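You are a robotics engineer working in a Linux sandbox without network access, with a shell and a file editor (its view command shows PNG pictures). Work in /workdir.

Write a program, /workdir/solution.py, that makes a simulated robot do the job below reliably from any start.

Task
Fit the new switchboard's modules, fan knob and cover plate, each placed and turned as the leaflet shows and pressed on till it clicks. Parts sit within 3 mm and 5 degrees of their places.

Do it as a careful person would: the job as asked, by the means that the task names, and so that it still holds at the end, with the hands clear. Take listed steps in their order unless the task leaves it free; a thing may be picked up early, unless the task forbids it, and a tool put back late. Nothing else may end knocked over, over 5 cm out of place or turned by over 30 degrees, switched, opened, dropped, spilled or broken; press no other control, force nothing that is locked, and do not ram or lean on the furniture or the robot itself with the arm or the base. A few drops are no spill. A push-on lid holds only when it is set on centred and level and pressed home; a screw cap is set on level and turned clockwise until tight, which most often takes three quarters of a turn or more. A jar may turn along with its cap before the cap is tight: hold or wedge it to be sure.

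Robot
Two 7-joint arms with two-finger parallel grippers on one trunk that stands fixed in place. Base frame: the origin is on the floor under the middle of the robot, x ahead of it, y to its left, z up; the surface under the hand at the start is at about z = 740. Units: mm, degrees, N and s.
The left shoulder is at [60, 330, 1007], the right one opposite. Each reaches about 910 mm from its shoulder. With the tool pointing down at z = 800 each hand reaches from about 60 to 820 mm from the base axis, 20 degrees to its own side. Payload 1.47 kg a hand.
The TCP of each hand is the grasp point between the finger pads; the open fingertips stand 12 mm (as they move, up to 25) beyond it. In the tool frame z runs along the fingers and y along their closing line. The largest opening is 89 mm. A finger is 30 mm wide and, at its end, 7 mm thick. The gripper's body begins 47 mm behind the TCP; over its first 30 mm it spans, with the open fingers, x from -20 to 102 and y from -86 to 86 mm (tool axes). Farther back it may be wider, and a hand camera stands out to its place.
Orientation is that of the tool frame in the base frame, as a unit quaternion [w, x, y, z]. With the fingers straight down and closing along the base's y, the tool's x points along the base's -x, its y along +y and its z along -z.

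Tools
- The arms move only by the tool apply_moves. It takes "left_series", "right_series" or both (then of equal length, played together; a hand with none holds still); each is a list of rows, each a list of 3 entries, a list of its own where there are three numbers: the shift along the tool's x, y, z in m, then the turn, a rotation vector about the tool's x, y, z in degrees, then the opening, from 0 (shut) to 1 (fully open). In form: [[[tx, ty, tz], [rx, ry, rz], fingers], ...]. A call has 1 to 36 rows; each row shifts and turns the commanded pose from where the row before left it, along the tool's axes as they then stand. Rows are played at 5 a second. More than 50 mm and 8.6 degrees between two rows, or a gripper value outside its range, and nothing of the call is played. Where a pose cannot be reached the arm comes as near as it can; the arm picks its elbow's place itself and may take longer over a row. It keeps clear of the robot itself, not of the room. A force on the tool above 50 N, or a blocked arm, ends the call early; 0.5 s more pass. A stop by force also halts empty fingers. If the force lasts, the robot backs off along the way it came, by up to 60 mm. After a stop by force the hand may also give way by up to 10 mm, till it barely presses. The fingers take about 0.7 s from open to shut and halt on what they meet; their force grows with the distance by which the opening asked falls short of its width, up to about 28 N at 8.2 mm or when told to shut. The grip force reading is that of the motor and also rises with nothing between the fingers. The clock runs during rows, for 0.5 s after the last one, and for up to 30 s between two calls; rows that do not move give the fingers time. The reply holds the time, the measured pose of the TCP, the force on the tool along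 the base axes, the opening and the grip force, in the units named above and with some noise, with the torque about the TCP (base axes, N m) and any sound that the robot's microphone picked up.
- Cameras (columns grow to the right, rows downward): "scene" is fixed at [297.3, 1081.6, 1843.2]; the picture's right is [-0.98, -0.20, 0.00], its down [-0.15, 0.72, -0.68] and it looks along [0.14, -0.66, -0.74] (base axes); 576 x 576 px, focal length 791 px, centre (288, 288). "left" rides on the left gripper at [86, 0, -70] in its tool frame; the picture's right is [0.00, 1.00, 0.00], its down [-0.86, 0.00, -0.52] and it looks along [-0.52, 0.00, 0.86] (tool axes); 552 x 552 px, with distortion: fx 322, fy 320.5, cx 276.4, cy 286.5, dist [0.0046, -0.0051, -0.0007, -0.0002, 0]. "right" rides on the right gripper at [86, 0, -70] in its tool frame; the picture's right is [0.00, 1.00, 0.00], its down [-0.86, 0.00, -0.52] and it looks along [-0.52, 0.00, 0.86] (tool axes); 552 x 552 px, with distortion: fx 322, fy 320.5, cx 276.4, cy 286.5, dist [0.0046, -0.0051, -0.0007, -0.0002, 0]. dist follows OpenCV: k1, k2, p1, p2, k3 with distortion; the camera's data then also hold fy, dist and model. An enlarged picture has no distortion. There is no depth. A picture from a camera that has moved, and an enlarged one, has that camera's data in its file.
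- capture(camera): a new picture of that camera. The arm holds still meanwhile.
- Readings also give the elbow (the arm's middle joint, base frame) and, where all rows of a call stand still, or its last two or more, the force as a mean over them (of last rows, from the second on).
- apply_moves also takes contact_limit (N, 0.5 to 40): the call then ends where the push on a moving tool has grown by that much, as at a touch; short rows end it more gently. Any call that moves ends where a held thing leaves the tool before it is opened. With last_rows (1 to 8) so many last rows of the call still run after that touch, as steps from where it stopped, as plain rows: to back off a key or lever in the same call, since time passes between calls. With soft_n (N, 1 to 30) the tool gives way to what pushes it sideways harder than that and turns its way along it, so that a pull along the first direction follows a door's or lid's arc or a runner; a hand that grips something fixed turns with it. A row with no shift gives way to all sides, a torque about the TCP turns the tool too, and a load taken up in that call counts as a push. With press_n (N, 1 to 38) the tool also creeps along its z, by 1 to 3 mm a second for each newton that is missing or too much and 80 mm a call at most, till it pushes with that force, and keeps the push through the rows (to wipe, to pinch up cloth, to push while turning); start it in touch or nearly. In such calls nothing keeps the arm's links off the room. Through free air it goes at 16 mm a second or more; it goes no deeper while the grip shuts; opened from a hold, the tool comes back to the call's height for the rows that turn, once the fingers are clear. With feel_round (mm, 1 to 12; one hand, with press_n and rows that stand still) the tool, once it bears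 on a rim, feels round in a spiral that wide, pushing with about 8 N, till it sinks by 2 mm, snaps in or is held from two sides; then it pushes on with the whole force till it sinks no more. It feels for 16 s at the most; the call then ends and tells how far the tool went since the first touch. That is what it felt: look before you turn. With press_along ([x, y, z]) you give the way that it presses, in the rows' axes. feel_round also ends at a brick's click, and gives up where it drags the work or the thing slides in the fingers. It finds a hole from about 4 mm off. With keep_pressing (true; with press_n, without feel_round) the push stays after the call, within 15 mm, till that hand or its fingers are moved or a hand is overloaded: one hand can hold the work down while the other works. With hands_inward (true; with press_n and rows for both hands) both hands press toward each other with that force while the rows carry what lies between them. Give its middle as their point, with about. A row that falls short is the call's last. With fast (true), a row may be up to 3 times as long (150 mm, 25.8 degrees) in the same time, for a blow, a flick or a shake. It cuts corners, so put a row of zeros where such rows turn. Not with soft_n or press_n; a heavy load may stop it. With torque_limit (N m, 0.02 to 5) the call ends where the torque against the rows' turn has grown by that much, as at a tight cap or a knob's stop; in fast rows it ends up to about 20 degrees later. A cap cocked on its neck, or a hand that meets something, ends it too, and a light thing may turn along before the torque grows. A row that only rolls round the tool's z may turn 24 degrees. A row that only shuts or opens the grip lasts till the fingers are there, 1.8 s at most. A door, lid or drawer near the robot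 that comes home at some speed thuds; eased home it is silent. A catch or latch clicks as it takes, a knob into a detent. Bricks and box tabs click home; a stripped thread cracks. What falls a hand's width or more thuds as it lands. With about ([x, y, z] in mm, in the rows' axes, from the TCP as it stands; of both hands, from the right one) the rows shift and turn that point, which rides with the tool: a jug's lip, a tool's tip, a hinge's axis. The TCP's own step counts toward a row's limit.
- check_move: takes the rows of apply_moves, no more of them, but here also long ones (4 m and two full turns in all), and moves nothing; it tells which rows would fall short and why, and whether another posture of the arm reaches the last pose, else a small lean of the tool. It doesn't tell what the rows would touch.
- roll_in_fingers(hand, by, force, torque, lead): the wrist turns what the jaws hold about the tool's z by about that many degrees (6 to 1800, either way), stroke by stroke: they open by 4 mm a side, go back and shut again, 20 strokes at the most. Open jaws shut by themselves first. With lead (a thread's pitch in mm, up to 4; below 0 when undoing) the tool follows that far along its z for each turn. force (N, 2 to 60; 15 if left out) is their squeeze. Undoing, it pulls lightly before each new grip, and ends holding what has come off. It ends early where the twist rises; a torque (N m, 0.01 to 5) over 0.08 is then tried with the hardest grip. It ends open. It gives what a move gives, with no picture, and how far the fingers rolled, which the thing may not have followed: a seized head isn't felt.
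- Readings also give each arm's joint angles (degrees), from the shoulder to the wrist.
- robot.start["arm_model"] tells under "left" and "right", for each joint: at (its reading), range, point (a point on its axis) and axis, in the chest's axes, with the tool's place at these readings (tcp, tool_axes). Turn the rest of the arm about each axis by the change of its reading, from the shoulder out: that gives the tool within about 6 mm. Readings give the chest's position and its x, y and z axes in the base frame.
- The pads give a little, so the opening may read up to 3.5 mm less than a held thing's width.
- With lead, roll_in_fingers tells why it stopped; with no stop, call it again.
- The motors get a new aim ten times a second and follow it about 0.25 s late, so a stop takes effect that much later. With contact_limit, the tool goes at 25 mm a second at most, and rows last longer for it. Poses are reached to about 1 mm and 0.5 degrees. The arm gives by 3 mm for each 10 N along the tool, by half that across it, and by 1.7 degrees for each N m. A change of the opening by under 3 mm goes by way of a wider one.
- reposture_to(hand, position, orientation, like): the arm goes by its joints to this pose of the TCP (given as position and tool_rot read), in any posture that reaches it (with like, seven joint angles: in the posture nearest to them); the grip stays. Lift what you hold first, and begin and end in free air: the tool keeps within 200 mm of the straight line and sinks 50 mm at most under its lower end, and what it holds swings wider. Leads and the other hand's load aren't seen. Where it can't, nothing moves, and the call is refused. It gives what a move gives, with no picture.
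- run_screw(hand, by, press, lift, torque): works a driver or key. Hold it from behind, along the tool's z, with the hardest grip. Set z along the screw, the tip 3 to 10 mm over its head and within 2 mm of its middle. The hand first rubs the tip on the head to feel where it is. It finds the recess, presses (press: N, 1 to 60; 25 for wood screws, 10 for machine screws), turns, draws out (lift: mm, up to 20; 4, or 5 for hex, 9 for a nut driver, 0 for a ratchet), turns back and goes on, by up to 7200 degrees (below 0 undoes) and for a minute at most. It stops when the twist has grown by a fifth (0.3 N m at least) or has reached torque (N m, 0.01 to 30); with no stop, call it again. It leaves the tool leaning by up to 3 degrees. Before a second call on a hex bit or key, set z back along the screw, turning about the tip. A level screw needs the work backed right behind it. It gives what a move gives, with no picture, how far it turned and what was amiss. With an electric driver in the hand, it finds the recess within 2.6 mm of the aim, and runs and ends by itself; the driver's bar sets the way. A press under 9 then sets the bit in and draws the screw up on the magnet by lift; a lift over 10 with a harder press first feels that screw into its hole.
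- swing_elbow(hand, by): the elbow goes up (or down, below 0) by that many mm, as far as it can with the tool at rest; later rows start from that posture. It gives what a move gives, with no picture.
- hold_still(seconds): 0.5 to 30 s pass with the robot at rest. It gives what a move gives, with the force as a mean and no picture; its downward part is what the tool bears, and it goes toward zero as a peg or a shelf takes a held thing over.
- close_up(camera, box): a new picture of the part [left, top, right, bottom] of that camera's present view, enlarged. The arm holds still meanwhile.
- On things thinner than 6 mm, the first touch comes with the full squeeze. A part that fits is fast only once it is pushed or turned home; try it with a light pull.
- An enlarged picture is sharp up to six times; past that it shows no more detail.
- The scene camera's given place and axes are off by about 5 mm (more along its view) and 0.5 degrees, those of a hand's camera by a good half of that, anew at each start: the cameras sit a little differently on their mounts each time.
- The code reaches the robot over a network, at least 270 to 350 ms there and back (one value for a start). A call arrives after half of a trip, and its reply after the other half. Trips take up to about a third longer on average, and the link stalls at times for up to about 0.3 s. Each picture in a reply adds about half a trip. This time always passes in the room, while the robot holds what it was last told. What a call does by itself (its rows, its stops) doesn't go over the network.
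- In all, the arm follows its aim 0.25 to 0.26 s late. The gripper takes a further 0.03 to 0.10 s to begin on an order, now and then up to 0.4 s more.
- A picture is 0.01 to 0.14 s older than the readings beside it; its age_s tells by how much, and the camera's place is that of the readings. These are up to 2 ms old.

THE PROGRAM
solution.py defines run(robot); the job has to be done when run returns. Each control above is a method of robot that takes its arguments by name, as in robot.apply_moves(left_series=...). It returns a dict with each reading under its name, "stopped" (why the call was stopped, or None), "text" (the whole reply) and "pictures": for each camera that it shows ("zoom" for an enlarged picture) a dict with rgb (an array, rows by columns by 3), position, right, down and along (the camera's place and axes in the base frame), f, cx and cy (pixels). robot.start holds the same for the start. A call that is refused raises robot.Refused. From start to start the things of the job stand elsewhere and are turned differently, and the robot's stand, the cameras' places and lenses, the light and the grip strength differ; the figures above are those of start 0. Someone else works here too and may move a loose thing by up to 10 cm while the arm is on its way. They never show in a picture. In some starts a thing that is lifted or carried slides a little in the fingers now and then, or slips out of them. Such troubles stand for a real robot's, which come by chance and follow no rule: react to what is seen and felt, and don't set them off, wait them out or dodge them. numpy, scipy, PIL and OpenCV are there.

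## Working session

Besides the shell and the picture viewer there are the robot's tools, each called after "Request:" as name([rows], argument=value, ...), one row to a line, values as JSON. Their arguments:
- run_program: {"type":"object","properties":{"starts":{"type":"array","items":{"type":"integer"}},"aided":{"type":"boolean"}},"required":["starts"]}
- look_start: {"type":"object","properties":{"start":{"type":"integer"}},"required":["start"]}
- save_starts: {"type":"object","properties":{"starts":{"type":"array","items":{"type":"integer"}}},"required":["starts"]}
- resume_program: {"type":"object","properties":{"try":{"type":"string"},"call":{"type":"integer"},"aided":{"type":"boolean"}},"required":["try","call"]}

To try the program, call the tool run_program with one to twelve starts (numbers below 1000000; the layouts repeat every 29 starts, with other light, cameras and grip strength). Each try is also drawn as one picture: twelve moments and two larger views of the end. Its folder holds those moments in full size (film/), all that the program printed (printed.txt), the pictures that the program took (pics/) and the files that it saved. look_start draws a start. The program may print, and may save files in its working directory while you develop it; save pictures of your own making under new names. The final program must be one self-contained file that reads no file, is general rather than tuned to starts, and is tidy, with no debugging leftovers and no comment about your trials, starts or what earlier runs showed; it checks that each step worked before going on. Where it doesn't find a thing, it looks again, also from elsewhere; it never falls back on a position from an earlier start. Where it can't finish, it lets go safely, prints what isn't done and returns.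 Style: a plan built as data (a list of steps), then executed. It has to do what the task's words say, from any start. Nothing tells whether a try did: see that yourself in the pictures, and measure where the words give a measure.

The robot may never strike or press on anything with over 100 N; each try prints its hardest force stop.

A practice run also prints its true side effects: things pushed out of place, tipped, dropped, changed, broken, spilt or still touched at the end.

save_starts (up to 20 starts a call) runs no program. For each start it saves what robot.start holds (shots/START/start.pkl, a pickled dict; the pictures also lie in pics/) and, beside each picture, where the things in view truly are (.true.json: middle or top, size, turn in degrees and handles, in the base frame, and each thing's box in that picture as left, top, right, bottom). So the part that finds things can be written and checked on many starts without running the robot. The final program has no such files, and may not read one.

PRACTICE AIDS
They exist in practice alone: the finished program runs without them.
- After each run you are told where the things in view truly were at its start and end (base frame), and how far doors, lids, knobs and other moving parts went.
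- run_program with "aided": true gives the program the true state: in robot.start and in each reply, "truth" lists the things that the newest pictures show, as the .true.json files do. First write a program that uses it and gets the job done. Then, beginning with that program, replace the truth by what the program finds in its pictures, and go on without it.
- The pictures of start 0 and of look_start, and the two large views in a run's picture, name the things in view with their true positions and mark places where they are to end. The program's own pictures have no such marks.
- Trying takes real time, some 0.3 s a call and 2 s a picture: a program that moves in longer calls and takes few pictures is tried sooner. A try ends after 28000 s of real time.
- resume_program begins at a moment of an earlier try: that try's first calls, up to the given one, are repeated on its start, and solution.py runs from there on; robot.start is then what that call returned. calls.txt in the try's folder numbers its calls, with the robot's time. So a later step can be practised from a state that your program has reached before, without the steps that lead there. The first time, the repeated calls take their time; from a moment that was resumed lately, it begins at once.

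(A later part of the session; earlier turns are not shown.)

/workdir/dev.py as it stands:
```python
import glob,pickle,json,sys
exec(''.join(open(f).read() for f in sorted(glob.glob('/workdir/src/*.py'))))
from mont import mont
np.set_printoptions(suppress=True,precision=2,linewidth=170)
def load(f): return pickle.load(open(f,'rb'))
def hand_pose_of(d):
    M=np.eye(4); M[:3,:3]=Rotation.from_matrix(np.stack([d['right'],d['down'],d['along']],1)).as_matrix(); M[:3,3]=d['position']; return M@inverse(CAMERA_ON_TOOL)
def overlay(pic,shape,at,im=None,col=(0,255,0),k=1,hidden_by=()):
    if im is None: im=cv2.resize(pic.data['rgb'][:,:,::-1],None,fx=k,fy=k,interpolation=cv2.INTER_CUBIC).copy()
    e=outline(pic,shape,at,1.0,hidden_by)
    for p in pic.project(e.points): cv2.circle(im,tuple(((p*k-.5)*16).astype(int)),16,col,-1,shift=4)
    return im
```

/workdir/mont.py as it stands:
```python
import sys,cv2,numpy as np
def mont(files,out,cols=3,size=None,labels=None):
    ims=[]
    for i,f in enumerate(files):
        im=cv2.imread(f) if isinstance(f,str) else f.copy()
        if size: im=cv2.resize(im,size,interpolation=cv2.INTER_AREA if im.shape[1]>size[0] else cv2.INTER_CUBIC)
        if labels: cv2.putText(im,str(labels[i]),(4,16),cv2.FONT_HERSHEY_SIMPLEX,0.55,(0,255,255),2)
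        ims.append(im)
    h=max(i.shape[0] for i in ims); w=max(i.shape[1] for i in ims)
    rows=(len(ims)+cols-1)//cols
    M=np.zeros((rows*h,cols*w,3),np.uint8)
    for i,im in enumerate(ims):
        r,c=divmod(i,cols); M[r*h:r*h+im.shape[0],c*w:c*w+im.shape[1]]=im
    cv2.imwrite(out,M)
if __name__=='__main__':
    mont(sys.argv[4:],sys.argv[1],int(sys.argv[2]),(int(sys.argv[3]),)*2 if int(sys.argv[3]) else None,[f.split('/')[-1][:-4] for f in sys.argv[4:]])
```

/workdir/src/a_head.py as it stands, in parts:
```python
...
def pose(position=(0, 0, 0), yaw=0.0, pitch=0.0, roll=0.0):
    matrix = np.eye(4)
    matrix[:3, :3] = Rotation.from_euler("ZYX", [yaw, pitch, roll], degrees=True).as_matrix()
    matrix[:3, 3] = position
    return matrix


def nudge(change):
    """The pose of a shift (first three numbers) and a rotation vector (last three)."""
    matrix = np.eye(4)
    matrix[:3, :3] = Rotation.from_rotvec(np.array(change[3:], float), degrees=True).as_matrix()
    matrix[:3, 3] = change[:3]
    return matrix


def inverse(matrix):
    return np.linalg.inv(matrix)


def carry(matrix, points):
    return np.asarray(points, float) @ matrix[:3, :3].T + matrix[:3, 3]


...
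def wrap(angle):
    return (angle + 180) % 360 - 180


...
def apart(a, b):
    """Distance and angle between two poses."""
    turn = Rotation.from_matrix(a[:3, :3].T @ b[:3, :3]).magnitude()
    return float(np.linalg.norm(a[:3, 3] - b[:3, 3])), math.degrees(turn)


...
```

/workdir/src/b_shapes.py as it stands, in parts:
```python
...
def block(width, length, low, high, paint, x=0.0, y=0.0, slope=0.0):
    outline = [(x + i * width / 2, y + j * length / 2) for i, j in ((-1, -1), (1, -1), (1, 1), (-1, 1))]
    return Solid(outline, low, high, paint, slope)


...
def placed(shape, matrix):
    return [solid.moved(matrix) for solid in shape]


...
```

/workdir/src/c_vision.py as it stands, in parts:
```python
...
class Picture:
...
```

View /workdir/tmp/a.png

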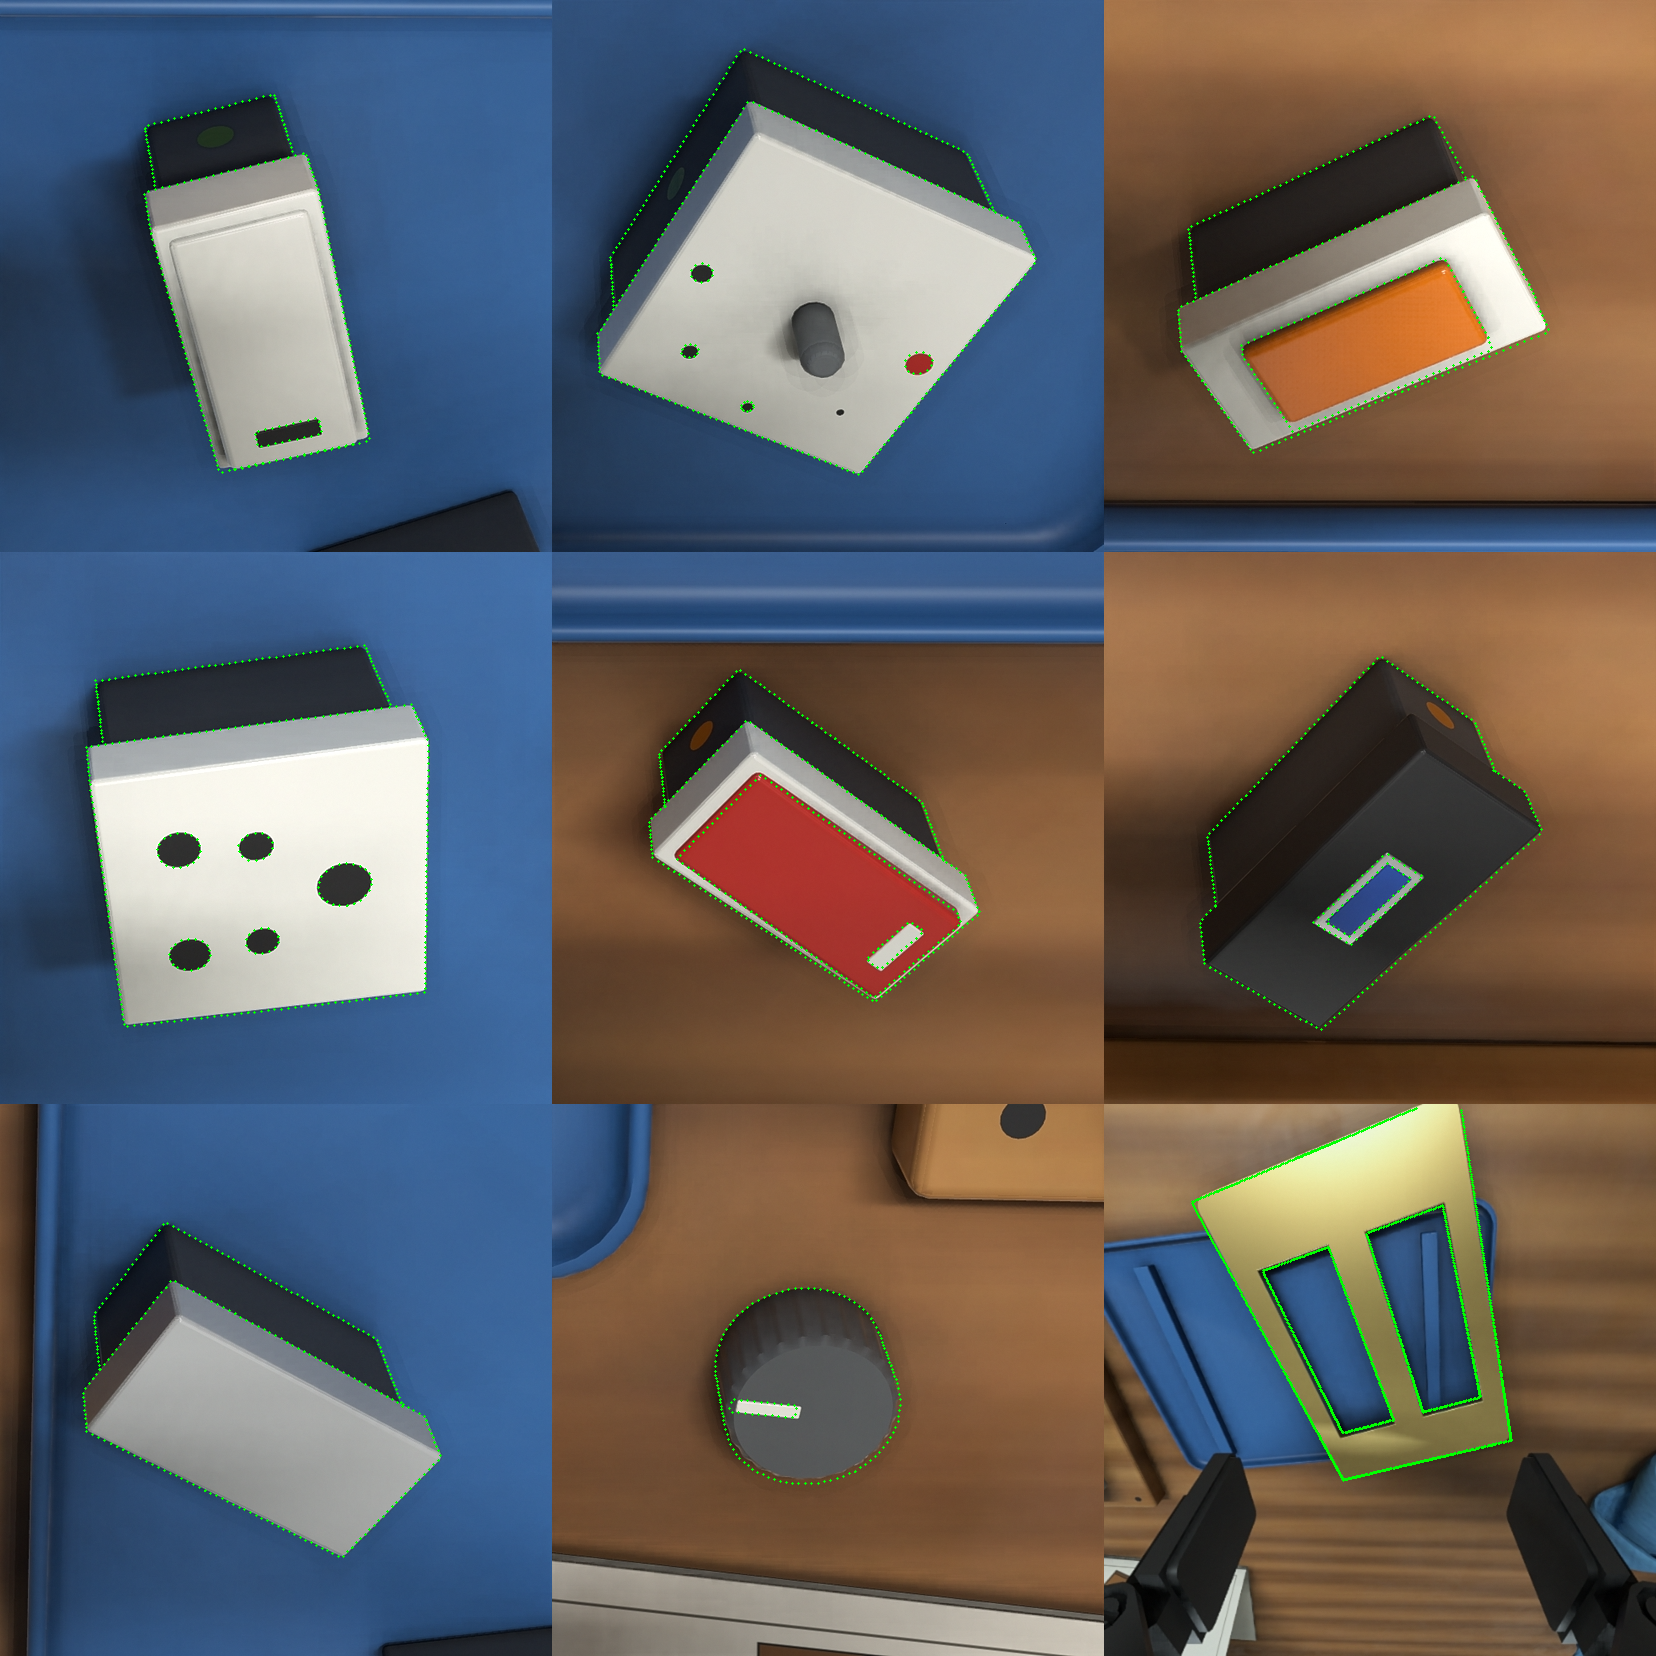

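```bash
cd /workdir
cat > src/d_hand.py <<'E'
# ---------------------------------------------------------------- a hand
# An aim is (x, y, z, heading, lean): the camera's side of the hand faces the heading, and the fingers
# lean toward it about their closing line.

FULL_OPENING, ARM_LENGTH, WRIST_BACK, WRIST_ASIDE = 88.7, 648.8, 247.0, 76.0


def tool_pose(aim):
    return pose(aim[:3], aim[3], -aim[4], 180)


def raised(aim, by):
    return np.array(aim, float) + (0, 0, by, 0, 0)


def fingertip(gap):
    """How far the fingertips stand beyond the TCP; they swing on links 55 mm long."""
    return math.sqrt(55 ** 2 - (35.5 - (FULL_OPENING - gap) / 2) ** 2) - 29.85


def finger_solids(gap):
    tip = fingertip(gap)
    return [block(31, thickness, tip - start - 30, tip - start, "dark", y=side * (gap + thickness) / 2)
            for side in (-1, 1) for start, thickness in ((0, 8), (22, 18), (50, 42))]


def between(start, end, step, turn):
    """The aims on the straight way from start to end, without start."""
    change = np.asarray(end, float) - start
    count = max(1, math.ceil(np.linalg.norm(change[:3]) / step), math.ceil(np.linalg.norm(change[3:]) / turn))
    return [start + change * (n + 1) / count for n in range(count)]


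def sounds(reply):
    return " ".join(line for line in reply["text"].splitlines() if line.startswith("heard"))


class Hand:
    def __init__(self, robot, side):
        self.robot, self.side = robot, side
        model = robot.start["arm_model"][side]
        self.shoulder = np.add(model["point"][0], robot.start["chest position"])
        self.reply, self.heard = robot.start, ""
        self.opening = min(self.gap, FULL_OPENING)
        self.mount, self.camera_shifts = np.zeros(6), []
        self.commanded = self.measured
        wound = -model["at"][6] * np.dot(model["axis"][6], np.array(model["tool_axes"])[2])
        self.aim = self.aim_of(self.commanded, self.bearing(self.commanded[:3, 3]) + wound)

    @property
    def gap(self):
        return self.reply[self.side + "_finger_gap"]

    @property
    def measured(self):
        w, x, y, z = self.reply[self.side + "_tool_rot"]
        matrix = pose(self.reply[self.side + "_position"])
        matrix[:3, :3] = Rotation.from_quat([x, y, z, w]).as_matrix()
        return matrix

    @staticmethod
    def aim_of(matrix, near_heading):
        heading = math.degrees(math.atan2(matrix[0, 1], -matrix[1, 1]))
        lean = math.degrees(math.atan2(matrix[2, 0], -matrix[2, 2]))
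        return np.r_[matrix[:3, 3], near_heading + wrap(heading - near_heading), lean]

    def bearing(self, point):
        return math.degrees(math.atan2(point[1] - self.shoulder[1], point[0] - self.shoulder[0]))

    def twist(self, aim):
        """How far the wrist is turned from the middle of its range."""
        return wrap(aim[3] - self.bearing(carry(tool_pose(aim), (0, 0, -WRIST_BACK))))

    def unwound(self, aim):
        """The same aim, with its heading counted the way that the wrist can turn."""
        aim = np.array(aim, float)
        aim[3] = self.bearing(carry(tool_pose(aim), (0, 0, -WRIST_BACK))) + self.twist(aim)
        return aim

    def spare_reach(self, aim):
        x, y, z = carry(inverse(tool_pose(aim)), self.shoulder)
        return ARM_LENGTH - math.hypot(z + WRIST_BACK, math.hypot(x, y) - WRIST_ASIDE)

    def rows(self, aims):
        rows, last = [], self.commanded
        for aim in aims:
            change, last = inverse(last) @ tool_pose(aim), tool_pose(aim)
            turn = Rotation.from_matrix(change[:3, :3]).as_rotvec(degrees=True)
            rows.append([(change[:3, 3] / 1000).tolist(), turn.tolist(), float(self.opening / FULL_OPENING)])
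        return rows

    def can_follow(self, waypoints):
        """Asks the robot whether the arm gets through these aims."""
        aims = []
        for waypoint in waypoints:
            aims += between(aims[-1] if aims else self.aim, waypoint, 1000, 45)
        try:
            text = self.robot.check_move(**{self.side + "_series": self.rows(aims[:36])})["text"]
        except self.robot.Refused:
            return False
        return "would fall short" not in text

    def listen(self, reply):
        self.reply = reply
        self.heard += sounds(reply)

    def move(self, *waypoints, step=45.0, touch=None):
        """Goes through the aims; with touch, only until it pushes with that force. True if it got there."""
        start, aims = self.aim, []
        for waypoint in waypoints:
            aims += between(aims[-1] if aims else start, waypoint, step, 7.5)
        options = {"contact_limit": touch} if touch else {}
        for first in range(0, len(aims), 36):
            some = aims[first:first + 36]
            self.listen(self.robot.apply_moves(**{self.side + "_series": self.rows(some)}, **options))
            self.aim, self.commanded = some[-1], tool_pose(some[-1])
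            off, turned = apart(self.commanded, self.measured)
            if self.reply["stopped"] and touch and len(waypoints) == 1:
                way = (aims[-1] - start) / max(np.linalg.norm((aims[-1] - start)[:3]), 1e-6)
                self.aim = start + way * ((self.measured[:3, 3] - start[:3]) @ way[:3])
                self.commanded = tool_pose(self.aim)
                if apart(self.commanded, self.measured)[0] < 4:
                    return False
            elif not self.reply["stopped"] and (touch or (off < 4 and turned < 2)):
                continue
            self.take_stock()
            return False
        return True

    def take_stock(self):
        """After a stop or a shortfall, the hand's aim is where it stands."""
        self.commanded = self.measured
        self.aim = self.aim_of(self.commanded, self.unwound(self.aim_of(self.commanded, 0))[3])

    def open_to(self, opening):
        self.opening = min(opening, FULL_OPENING)
        self.listen(self.robot.apply_moves(**{self.side + "_series": [[[0, 0, 0], [0, 0, 0], float(self.opening / FULL_OPENING)]]}))

    def picture(self, data):
        camera = pose(data["position"])
        camera[:3, :3] = Rotation.from_matrix(np.column_stack([data["right"], data["down"], data["along"]])).as_matrix()
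        hand_pose = camera @ inverse(CAMERA_ON_TOOL)
        # The camera's place is finer than the TCP's reading, but is given with an offset of its own.
        if len(self.camera_shifts) < 6:
            self.camera_shifts.append(hand_pose[:3, 3] - self.measured[:3, 3])
        hand_pose[:3, 3] -= np.mean(self.camera_shifts, axis=0)
        return Picture(data, hand_pose, self.mount, placed(finger_solids(self.gap), hand_pose))

    def look(self):
        picture = self.picture(self.robot.capture(camera=self.side)["pictures"][self.side])
        self.lens = picture.data
        return picture

    def view_from(self, matrix):
        """The camera's pose, with the tool at this pose."""
        return matrix @ CAMERA_ON_TOOL @ nudge(self.mount)

    def pixel_of(self, point, matrix):
        x, y, z = carry(inverse(self.view_from(matrix)), point)
        lens, z = self.robot.start["pictures"][self.side], max(z, 5)
        return np.array([lens["cx"] + lens["f"] * x / z, lens["cy"] + lens["f"] * y / z]), lens["f"] / z

    def look_at(self, point, radius):
        """An enlarged picture of what lies within radius of a point."""
        size = self.robot.start["pictures"][self.side]["rgb"].shape[0]
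        pixel, scale = self.pixel_of(point, self.measured)
        half = float(np.clip(radius * scale, size / 12, size / 2 - 1))
        u, v = np.clip(pixel, half, size - half).tolist()
        reply = self.robot.close_up(camera=self.side, box=[u - half, v - half, u + half, v + half])
        return self.picture(reply["pictures"]["zoom"])


E
sed -i '/self.lens = picture.data/d' src/d_hand.py
python3 - <<'E'
import re
p='/workdir/src/d_hand.py'; s=open(p).read()
s=s.replace('''        picture = self.picture(self.robot.capture(camera=self.side)["pictures"][self.side])
        return picture
''','''        return self.picture(self.robot.capture(camera=self.side)["pictures"][self.side])
''')
open(p,'w').write(s)
E
cat > exp.py <<'E'
import pickle
def keep(n,pic,**kw):
    pickle.dump(dict(data=pic.data,hand=pic.hand_pose,**kw),open(n+'.pkl','wb'))
def run(robot):
    L,R=Hand(robot,'left'),Hand(robot,'right'); T=robot.start['truth']
    print(L.aim,R.aim)
    def th(n): return [t for t in T if t['name'].startswith(n)][0]
    def view(H,c,psi,lean,d):
        M=tool_pose([0,0,0,psi,lean]); ax=M[:3,:3]@[-np.sin(np.radians(20)),0,np.cos(np.radians(20))]
        a=H.unwound(np.r_[c-ax*d-M[:3,:3]@[86,0,-70],psi,lean]); ok=H.move(a)
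        if not ok: print('short',H.side,a,H.spare_reach(a),H.reply['text'][-300:])
    b=np.array(th('grid')['centre'])+[0,0,27]
    L.move(L.unwound([330,480,1000,0,0])); R.move(R.unwound([450,-100,1000,30,15]))
    for H in (R,L):
        for i,(psi,lean) in enumerate([(90,20),(0,35),(-80,10),(0,-5)]):
            view(H,b,psi+H.bearing(b)*.5,lean,190); keep(f'cal{H.side}{i}',H.look_at(b,115))
        if H is R:
            for n in ['rocker','power','indicator','socket','regulator','charger','blank','fan']:
                c=np.array(th(n)['centre'])
                for i,(psi,lean) in enumerate([(70,0),(-60,-5),(0,25)]):
                    view(H,c,psi,lean,190); keep(f'{n}{i}',H.look_at(c,36),truth=th(n))
            R.move(R.unwound([420,-250,1000,0,0]))
    c=np.array(th('cover plate')['centre'])
    for i,(psi,lean) in enumerate([(70,10),(-60,-5),(0,25)]):
        view(L,c,psi,lean,220); keep(f'cover{i}',L.look_at(c,135),truth=th('cover plate')); keep(f'coverz{i}',L.look_at(c+[30,0,0],45))
    L.move(L.unwound([450,0,1000,-90,60]))
    for i,(psi,g) in enumerate([(0,88),(0,35),(90,35),(90,0)]):
        R.opening=g; R.move(R.unwound([450,-260,950,psi,0]))
        p=L.look(); keep(f'hand{i}',p,other=R.measured,gap=R.gap)
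    print(robot.capture(camera='left').get('truth'))
    L.move(L.unwound([600,100,1080,0,15])); r=robot.capture(camera='left'); print([t for t in r['truth'] if 'leaf' in t['name']]); keep('over',L.picture(r['pictures']['left']))
E
cat src/*.py exp.py > solution.py
```

```text
(no output)
```

Request:
run_program(starts=[0], aided=true)

```text
start 0: the program ran to its end; ended at 168 s after 88 calls; force stops 0; side effects: none; picture: runs/014_start0/film.png
truly, at the start (base frame, mm): grid box middle [586.0, 72.0, 767.0], turned -91.0 degrees; rocker module middle [470.0, -213.0, 760.0], turned 107.0 degrees; rocker module middle [395.0, -403.0, 756.0], turned 128.0 degrees; rocker module middle [544.0, -173.0, 760.0], turned -155.0 degrees; rocker module middle [747.0, -398.0, 756.0], turned -40.0 degrees; regulator module middle [624.0, -177.0, 764.0], turned -26.0 degrees; indicator module middle [371.0, -194.0, 756.0], turned 30.0 degrees; socket module middle [608.0, -284.0, 759.0], turned 9.0 degrees; power module middle [729.0, -311.0, 756.0], turned 142.0 degrees; charger module middle [433.0, 59.0, 755.0], turned -126.0 degrees; blank module middle [523.0, -339.0, 759.0], turned 149.0 degrees; fan knob middle [720.0, -84.0, 747.0], turned 173.0 degrees; cover plate middle [519.0, 429.0, 756.0], turned -162.0 degrees; module tray middle [565.0, -240.0, 745.0], turned -90.0 degrees; cover tray middle [541.0, 376.0, 746.0], turned -84.0 degrees
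truly, at the end (base frame, mm): grid box middle [586.0, 72.0, 767.0], turned -91.0 degrees; rocker module middle [470.0, -213.0, 760.0], turned 107.0 degrees; rocker module middle [395.0, -403.0, 756.0], turned 128.0 degrees; rocker module middle [544.0, -173.0, 760.0], turned -155.0 degrees; rocker module middle [747.0, -398.0, 756.0], turned -40.0 degrees; regulator module middle [624.0, -177.0, 764.0], turned -26.0 degrees; indicator module middle [371.0, -194.0, 756.0], turned 30.0 degrees; socket module middle [608.0, -284.0, 759.0], turned 9.0 degrees; power module middle [729.0, -311.0, 756.0], turned 142.0 degrees; charger module middle [433.0, 59.0, 755.0], turned -126.0 degrees; blank module middle [523.0, -339.0, 759.0], turned 149.0 degrees; fan knob middle [720.0, -84.0, 747.0], turned 173.0 degrees; cover plate middle [519.0, 429.0, 756.0], turned -162.0 degrees; module tray middle [565.0, -240.0, 745.0], turned -90.0 degrees; switchboard leaflet middle [878.0, 48.0, 873.0], turned -98.0 degrees; cover tray middle [541.0, 376.0, 746.0], turned -84.0 degrees
       -5.        ] 11.308722559182115 t of reach, approached as far as the arm can: row 6 (row 6: joint 1 at its end (1 is at the shoulder); short by 2.0 mm and 4.0 degrees)
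right joints allow a turn about the tool's z of: [160.0, -180.0]
chest position: [0.1, -0.1, 1007.0]
chest axes: [[1.0, 0.0, 0.0], [0.0, 1.0, 0.0], [0.0, 0.0, 1.0]]
[{'name': 'grid box', 'centre': [586.0, 72.0, 767.0], 'size': [290.0, 200.0, 54.0], 'yaw': -91.0, 'tilt': 0, 'foot_top_z': [740.0, 794.0]}, {'name': 'rocker module', 'centre': [470.0, -213.0, 760.0], 'size': [22.0, 45.0, 32.0], 'yaw': 107.0, 'tilt': 0, 'foot_top_z': [744.0, 776.0]}, {'name': 'rocker module', 'centre': [395.0, -403.0, 756.0], 'size': [22.0, 45.0, 32.0], 'yaw': 128.0, 'tilt': 0, 'foot_top_z': [740.0, 772.0]}, {'name': 'rocker module', 'centre': [544.0, -173.0, 760.0], 'size': [22.0, 45.0, 32.0], 'yaw': -155.0, 'tilt': 0, 'foot_top_z': [744.0, 776.0]}, {'name': 'rocker module', 'centre': [747.0, -398.0, 756.0], 'size': [22.0, 45.0, 32.0], 'yaw': -40.0, 'tilt': 0, 'foot_top_z': [740.0, 772.0]}, {'name': 'regulator module', 'centre': [624.0, -177.0, 764.0], 'size': [44.0, 45.0, 40.0], 'yaw': -26.0, 'tilt': 0, 'foot_top_z': [744.0, 784.0]}, {'name': 'indicator module', 'centre': [371.0, -194.0, 756.0], 'size': [22.0, 45.0, 32.0], 'yaw': 30.0, 'tilt': 0, 'foot_top_z': [740.0, 772.0]}, {'name': 'socket module', 'centre': [608.0, -284.0, 759.0], 'size': [44.0, 45.0, 30.0], 'yaw': 9.0, 'tilt': 0, 'foot_top_z': [744.0, 773.0]}, {'name': 'power module', 'centre': [729.0, -311.0, 756.0], 'size': [22.0, 45.0, 32.0], 'yaw': 142.0, 'tilt': 0, 'foot_top_z': [740.0, 772.0]}, {'name': 'charger module', 'centre': [433.0, 59.0, 755.0], 'size': [22.0, 45.0, 30.0], 'yaw': -126.0, 'tilt': 0, 'foot_top_z': [740.0, 769.0]}, {'name': 'blank module', 'centre': [523.0, -339.0, 759.0], 'size': [22.0, 45.0, 30.0], 'yaw': 149.0, 'tilt': 0, 'foot_top_z': [744.0, 773.0]}, {'name': 'fan knob', 'centre': [720.0, -84.0, 747.0],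 'size': [27.0, 27.0, 15.0], 'yaw': 173.0, 'tilt': 0, 'foot_top_z': [740.0, 755.0]}, {'name': 'cover plate', 'centre': [519.0, 429.0, 756.0], 'size': [225.0, 147.0, 8.0], 'yaw': -162.0, 'tilt': 0, 'foot_top_z': [751.0, 760.0]}, {'name': 'module tray', 'centre': [565.0, -240.0, 745.0], 'size': [260.0, 270.0, 11.0], 'yaw': -90.0, 'tilt': 0, 'foot_top_z': [740.0, 751.0]}]
[{'name': 'switchboard leaflet', 'centre': [878.0, 48.0, 873.0], 'size': [420.0, 193.0, 265.0], 'yaw': -98.0, 'tilt': 0, 'foot_top_z': [740.0, 1005.0]}]
```

```bash
cd /workdir && ls && wc -l src/*.py && cat src/a_head.py src/b_shapes.py
```

```text
base.py
dev.py
dump.py
exp.py
fit.py
mont.py
pics
runs
shots
solution.py
src
start0
stitch.py
tmp
util.py
   70 src/a_head.py
  117 src/b_shapes.py
  245 src/c_vision.py
  170 src/d_hand.py
  602 total
"""Fits the switchboard's modules, fan knob and cover plate as the leaflet shows.

The hand cameras are calibrated on the box, and every thing is found by matching its shape to the
pictures. Each part is gripped by its face, set into the mouth of its place, let go, and only then
pressed home with the fingertips: a part that clicks while it is gripped can lever others out.
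Lengths are in mm and angles in degrees; a pose is a 4 x 4 matrix in the base frame.
"""
import itertools
import math
from dataclasses import dataclass

import cv2
import numpy as np
from scipy.ndimage import map_coordinates
from scipy.optimize import least_squares
from scipy.spatial import ConvexHull
from scipy.spatial.transform import Rotation


class Trouble(Exception):
    """A step did not go as planned."""


# ---------------------------------------------------------------- poses

def pose(position=(0, 0, 0), yaw=0.0, pitch=0.0, roll=0.0):
    matrix = np.eye(4)
    matrix[:3, :3] = Rotation.from_euler("ZYX", [yaw, pitch, roll], degrees=True).as_matrix()
    matrix[:3, 3] = position
    return matrix


def nudge(change):
    """The pose of a shift (first three numbers) and a rotation vector (last three)."""
    matrix = np.eye(4)
    matrix[:3, :3] = Rotation.from_rotvec(np.array(change[3:], float), degrees=True).as_matrix()
    matrix[:3, 3] = change[:3]
    return matrix


def inverse(matrix):
    return np.linalg.inv(matrix)


def carry(matrix, points):
    return np.asarray(points, float) @ matrix[:3, :3].T + matrix[:3, 3]


def yaw_of(matrix):
    return math.degrees(math.atan2(matrix[1, 0], matrix[0, 0]))


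def wrap(angle):
    return (angle + 180) % 360 - 180


def heading_vector(angle):
    return np.array([math.cos(math.radians(angle)), math.sin(math.radians(angle)), 0.0])


def apart(a, b):
    """Distance and angle between two poses."""
    turn = Rotation.from_matrix(a[:3, :3].T @ b[:3, :3]).magnitude()
    return float(np.linalg.norm(a[:3, 3] - b[:3, 3])), math.degrees(turn)


def span(limit, step):
    return np.arange(-round(limit / step), round(limit / step) + 1) * step


# ---------------------------------------------------------------- shapes
# A shape is a list of convex solids from the bottom up. Its y axis points to the board's TOP.

class Solid:
    def __init__(self, outline, low, high, paint, slope=0.0):
        self.paint = paint
        self.flat = high - low < 0.2
        self.corners = np.array([(x, y, z) for x, y in outline for z in (low, high + slope * y)], float)
        self.planes = np.unique(ConvexHull(self.corners).equations.round(6), axis=0)

    def moved(self, matrix):
        other = Solid.__new__(Solid)
        normals = self.planes[:, :3] @ matrix[:3, :3].T
        other.paint, other.flat, other.corners = self.paint, self.flat, carry(matrix, self.corners)
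        other.planes = np.column_stack([normals, self.planes[:, 3] - normals @ matrix[:3, 3]])
        return other

    def distance(self, points):
        """How far the nearest of the points is outside (never more than it truly is)."""
        return float((points @ self.planes[:, :3].T + self.planes[:, 3]).max(axis=1).min())


def block(width, length, low, high, paint, x=0.0, y=0.0, slope=0.0):
    outline = [(x + i * width / 2, y + j * length / 2) for i, j in ((-1, -1), (1, -1), (1, 1), (-1, 1))]
    return Solid(outline, low, high, paint, slope)


def disc(diameter, low, high, paint, x=0.0, y=0.0):
    outline = [(x, y) + heading_vector(a)[:2] * diameter / 2 for a in range(0, 360, 15)]
    return Solid(outline, low, high, paint)


def placed(shape, matrix):
    return [solid.moved(matrix) for solid in shape]


PITCH, ROW, BODY, FACE, BOX_HEIGHT, TRAY_FLOOR = 22.5, 34.5, 20.0, 29.5, 54.0, 4.0


def module(units, paint, details):
    return [block(units * PITCH - 3.3, 40.2, 0, BODY, "dark"), block(units * PITCH - 0.6, 44.7, BODY, FACE, paint)] + details


def dots(paint, *spots):
    return [disc(size, FACE, FACE + 0.1, paint, x, y) for x, y, size in spots]


def paddle(paint, dash):
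    return [block(18, 39, FACE, 30.9, paint, slope=-0.07), block(9, 3, 31.9, 32.0, dash, y=-15)]


@dataclass(frozen=True)
class Kind:
    shape: list
    size: tuple          # of the part that the fingers hold, and the height of its top
    turns: tuple = (0,)  # yaws at which it looks and fits the same


NARROW, WIDE = (21.9, 44.7, FACE), (44.4, 44.7, FACE)
KINDS = {
    "rocker": Kind(module(1, "light", paddle("light", "dark")), NARROW),
    "power": Kind(module(1, "light", paddle("red", "light")), NARROW),
    "indicator": Kind(module(1, "light", [block(15.6, 29.6, FACE, 32, "orange")]), NARROW, (0, 180)),
    "charger": Kind(module(1, "dark", [block(6.8, 14.8, FACE, FACE + 0.1, "light"),
                                       block(4.5, 12.5, FACE + 0.1, FACE + 0.2, "blue")]), NARROW, (0, 180)),
    "blank": Kind(module(1, "light", []), NARROW, (0, 180)),
    "socket": Kind(module(2, "light", dots("dark", (0, 11, 7.4), (-8.5, -1, 4.7), (8.5, -1, 4.7),
                                           (-9.5, -11.5, 5.9), (9.5, -11.5, 5.9))), WIDE),
    "regulator": Kind(module(2, "light", dots("red", (0, 18, 3.9)) + dots("dark", (18, 0, 1.8), (12.7, -12.7, 2.4), (0, -18, 3))
                             + [disc(6, FACE, 39.5, "dark")]), WIDE),
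    "knob": Kind([disc(26.6, 0, 15, "grey"), block(2.2, 10, 15, 15.1, "light", y=7.5)], (26.6, 26.6, 15.0)),
    "cover": Kind([block(44, 147, 0, 8, "gold", x=x) for x in (-90.5, 90.5)]
                  + [block(225, length, 0, 8, "gold", y=y) for y, length in ((-65.5, 16), (0, 23), (65.5, 16))],
                  (137.0, 23.0, 8.0), (0, 180)),
}
LEAFLET = [Solid([(-200, 0), (200, 0), (200, 155), (-200, 155)], 0, 3, "light", slope=1.72)]
LEAFLET_FOOT = [Solid([(-200, 0), (200, 0), (200, 30), (-200, 30)], 0, 3, "light", slope=1.72)]
BOX_BASE = block(290, 200, -BOX_HEIGHT, -38, "orange")
BOX_HOUSING = block(223, 145, -38, -0.2, "light")


@dataclass(frozen=True)
class Step:
    """A part and its place: x and y from the middle of the box's top, z of the part's underside."""
    kind: str
    place: tuple


def slot(kind, row, first, units=1):
    return Step(kind, ((first + units / 2 - 3) * PITCH, row * ROW, -BODY))


PLAN = [
    slot("rocker", 1, 0), slot("rocker", 1, 1), slot("rocker", 1, 2), slot("rocker", 1, 3),
    slot("regulator", 1, 4, 2),
    slot("socket", -1, 1, 2), slot("indicator", -1, 0),
    slot("power", -1, 3),
    slot("blank", -1, 5), slot("charger", -1, 4),
    Step("knob", (2 * PITCH, ROW, FACE - BODY)),
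    Step("cover", (0.0, 0.0, 0.0)),
]


def standing_out(step):
    """What shows of a fitted part, in the box's frame."""
    shape = KINDS[step.kind].shape
    return placed(shape[1:] if step.place[2] < 0 else shape, pose(step.place))


def box_shape(done):
    """The box with the parts of these steps in it."""
    holes = [block(KINDS[s.kind].size[0] - 1.9, 41, -0.1, 0, "dark", *s.place[:2])
             for s in PLAN if s.place[2] < 0 and s not in done]
    parts = [solid for step in done for solid in standing_out(step)]
    return [BOX_HOUSING, block(219, 141, -0.2, -0.1, "grey")] + holes + sorted(parts, key=lambda s: s.corners[:, 2].min())
```

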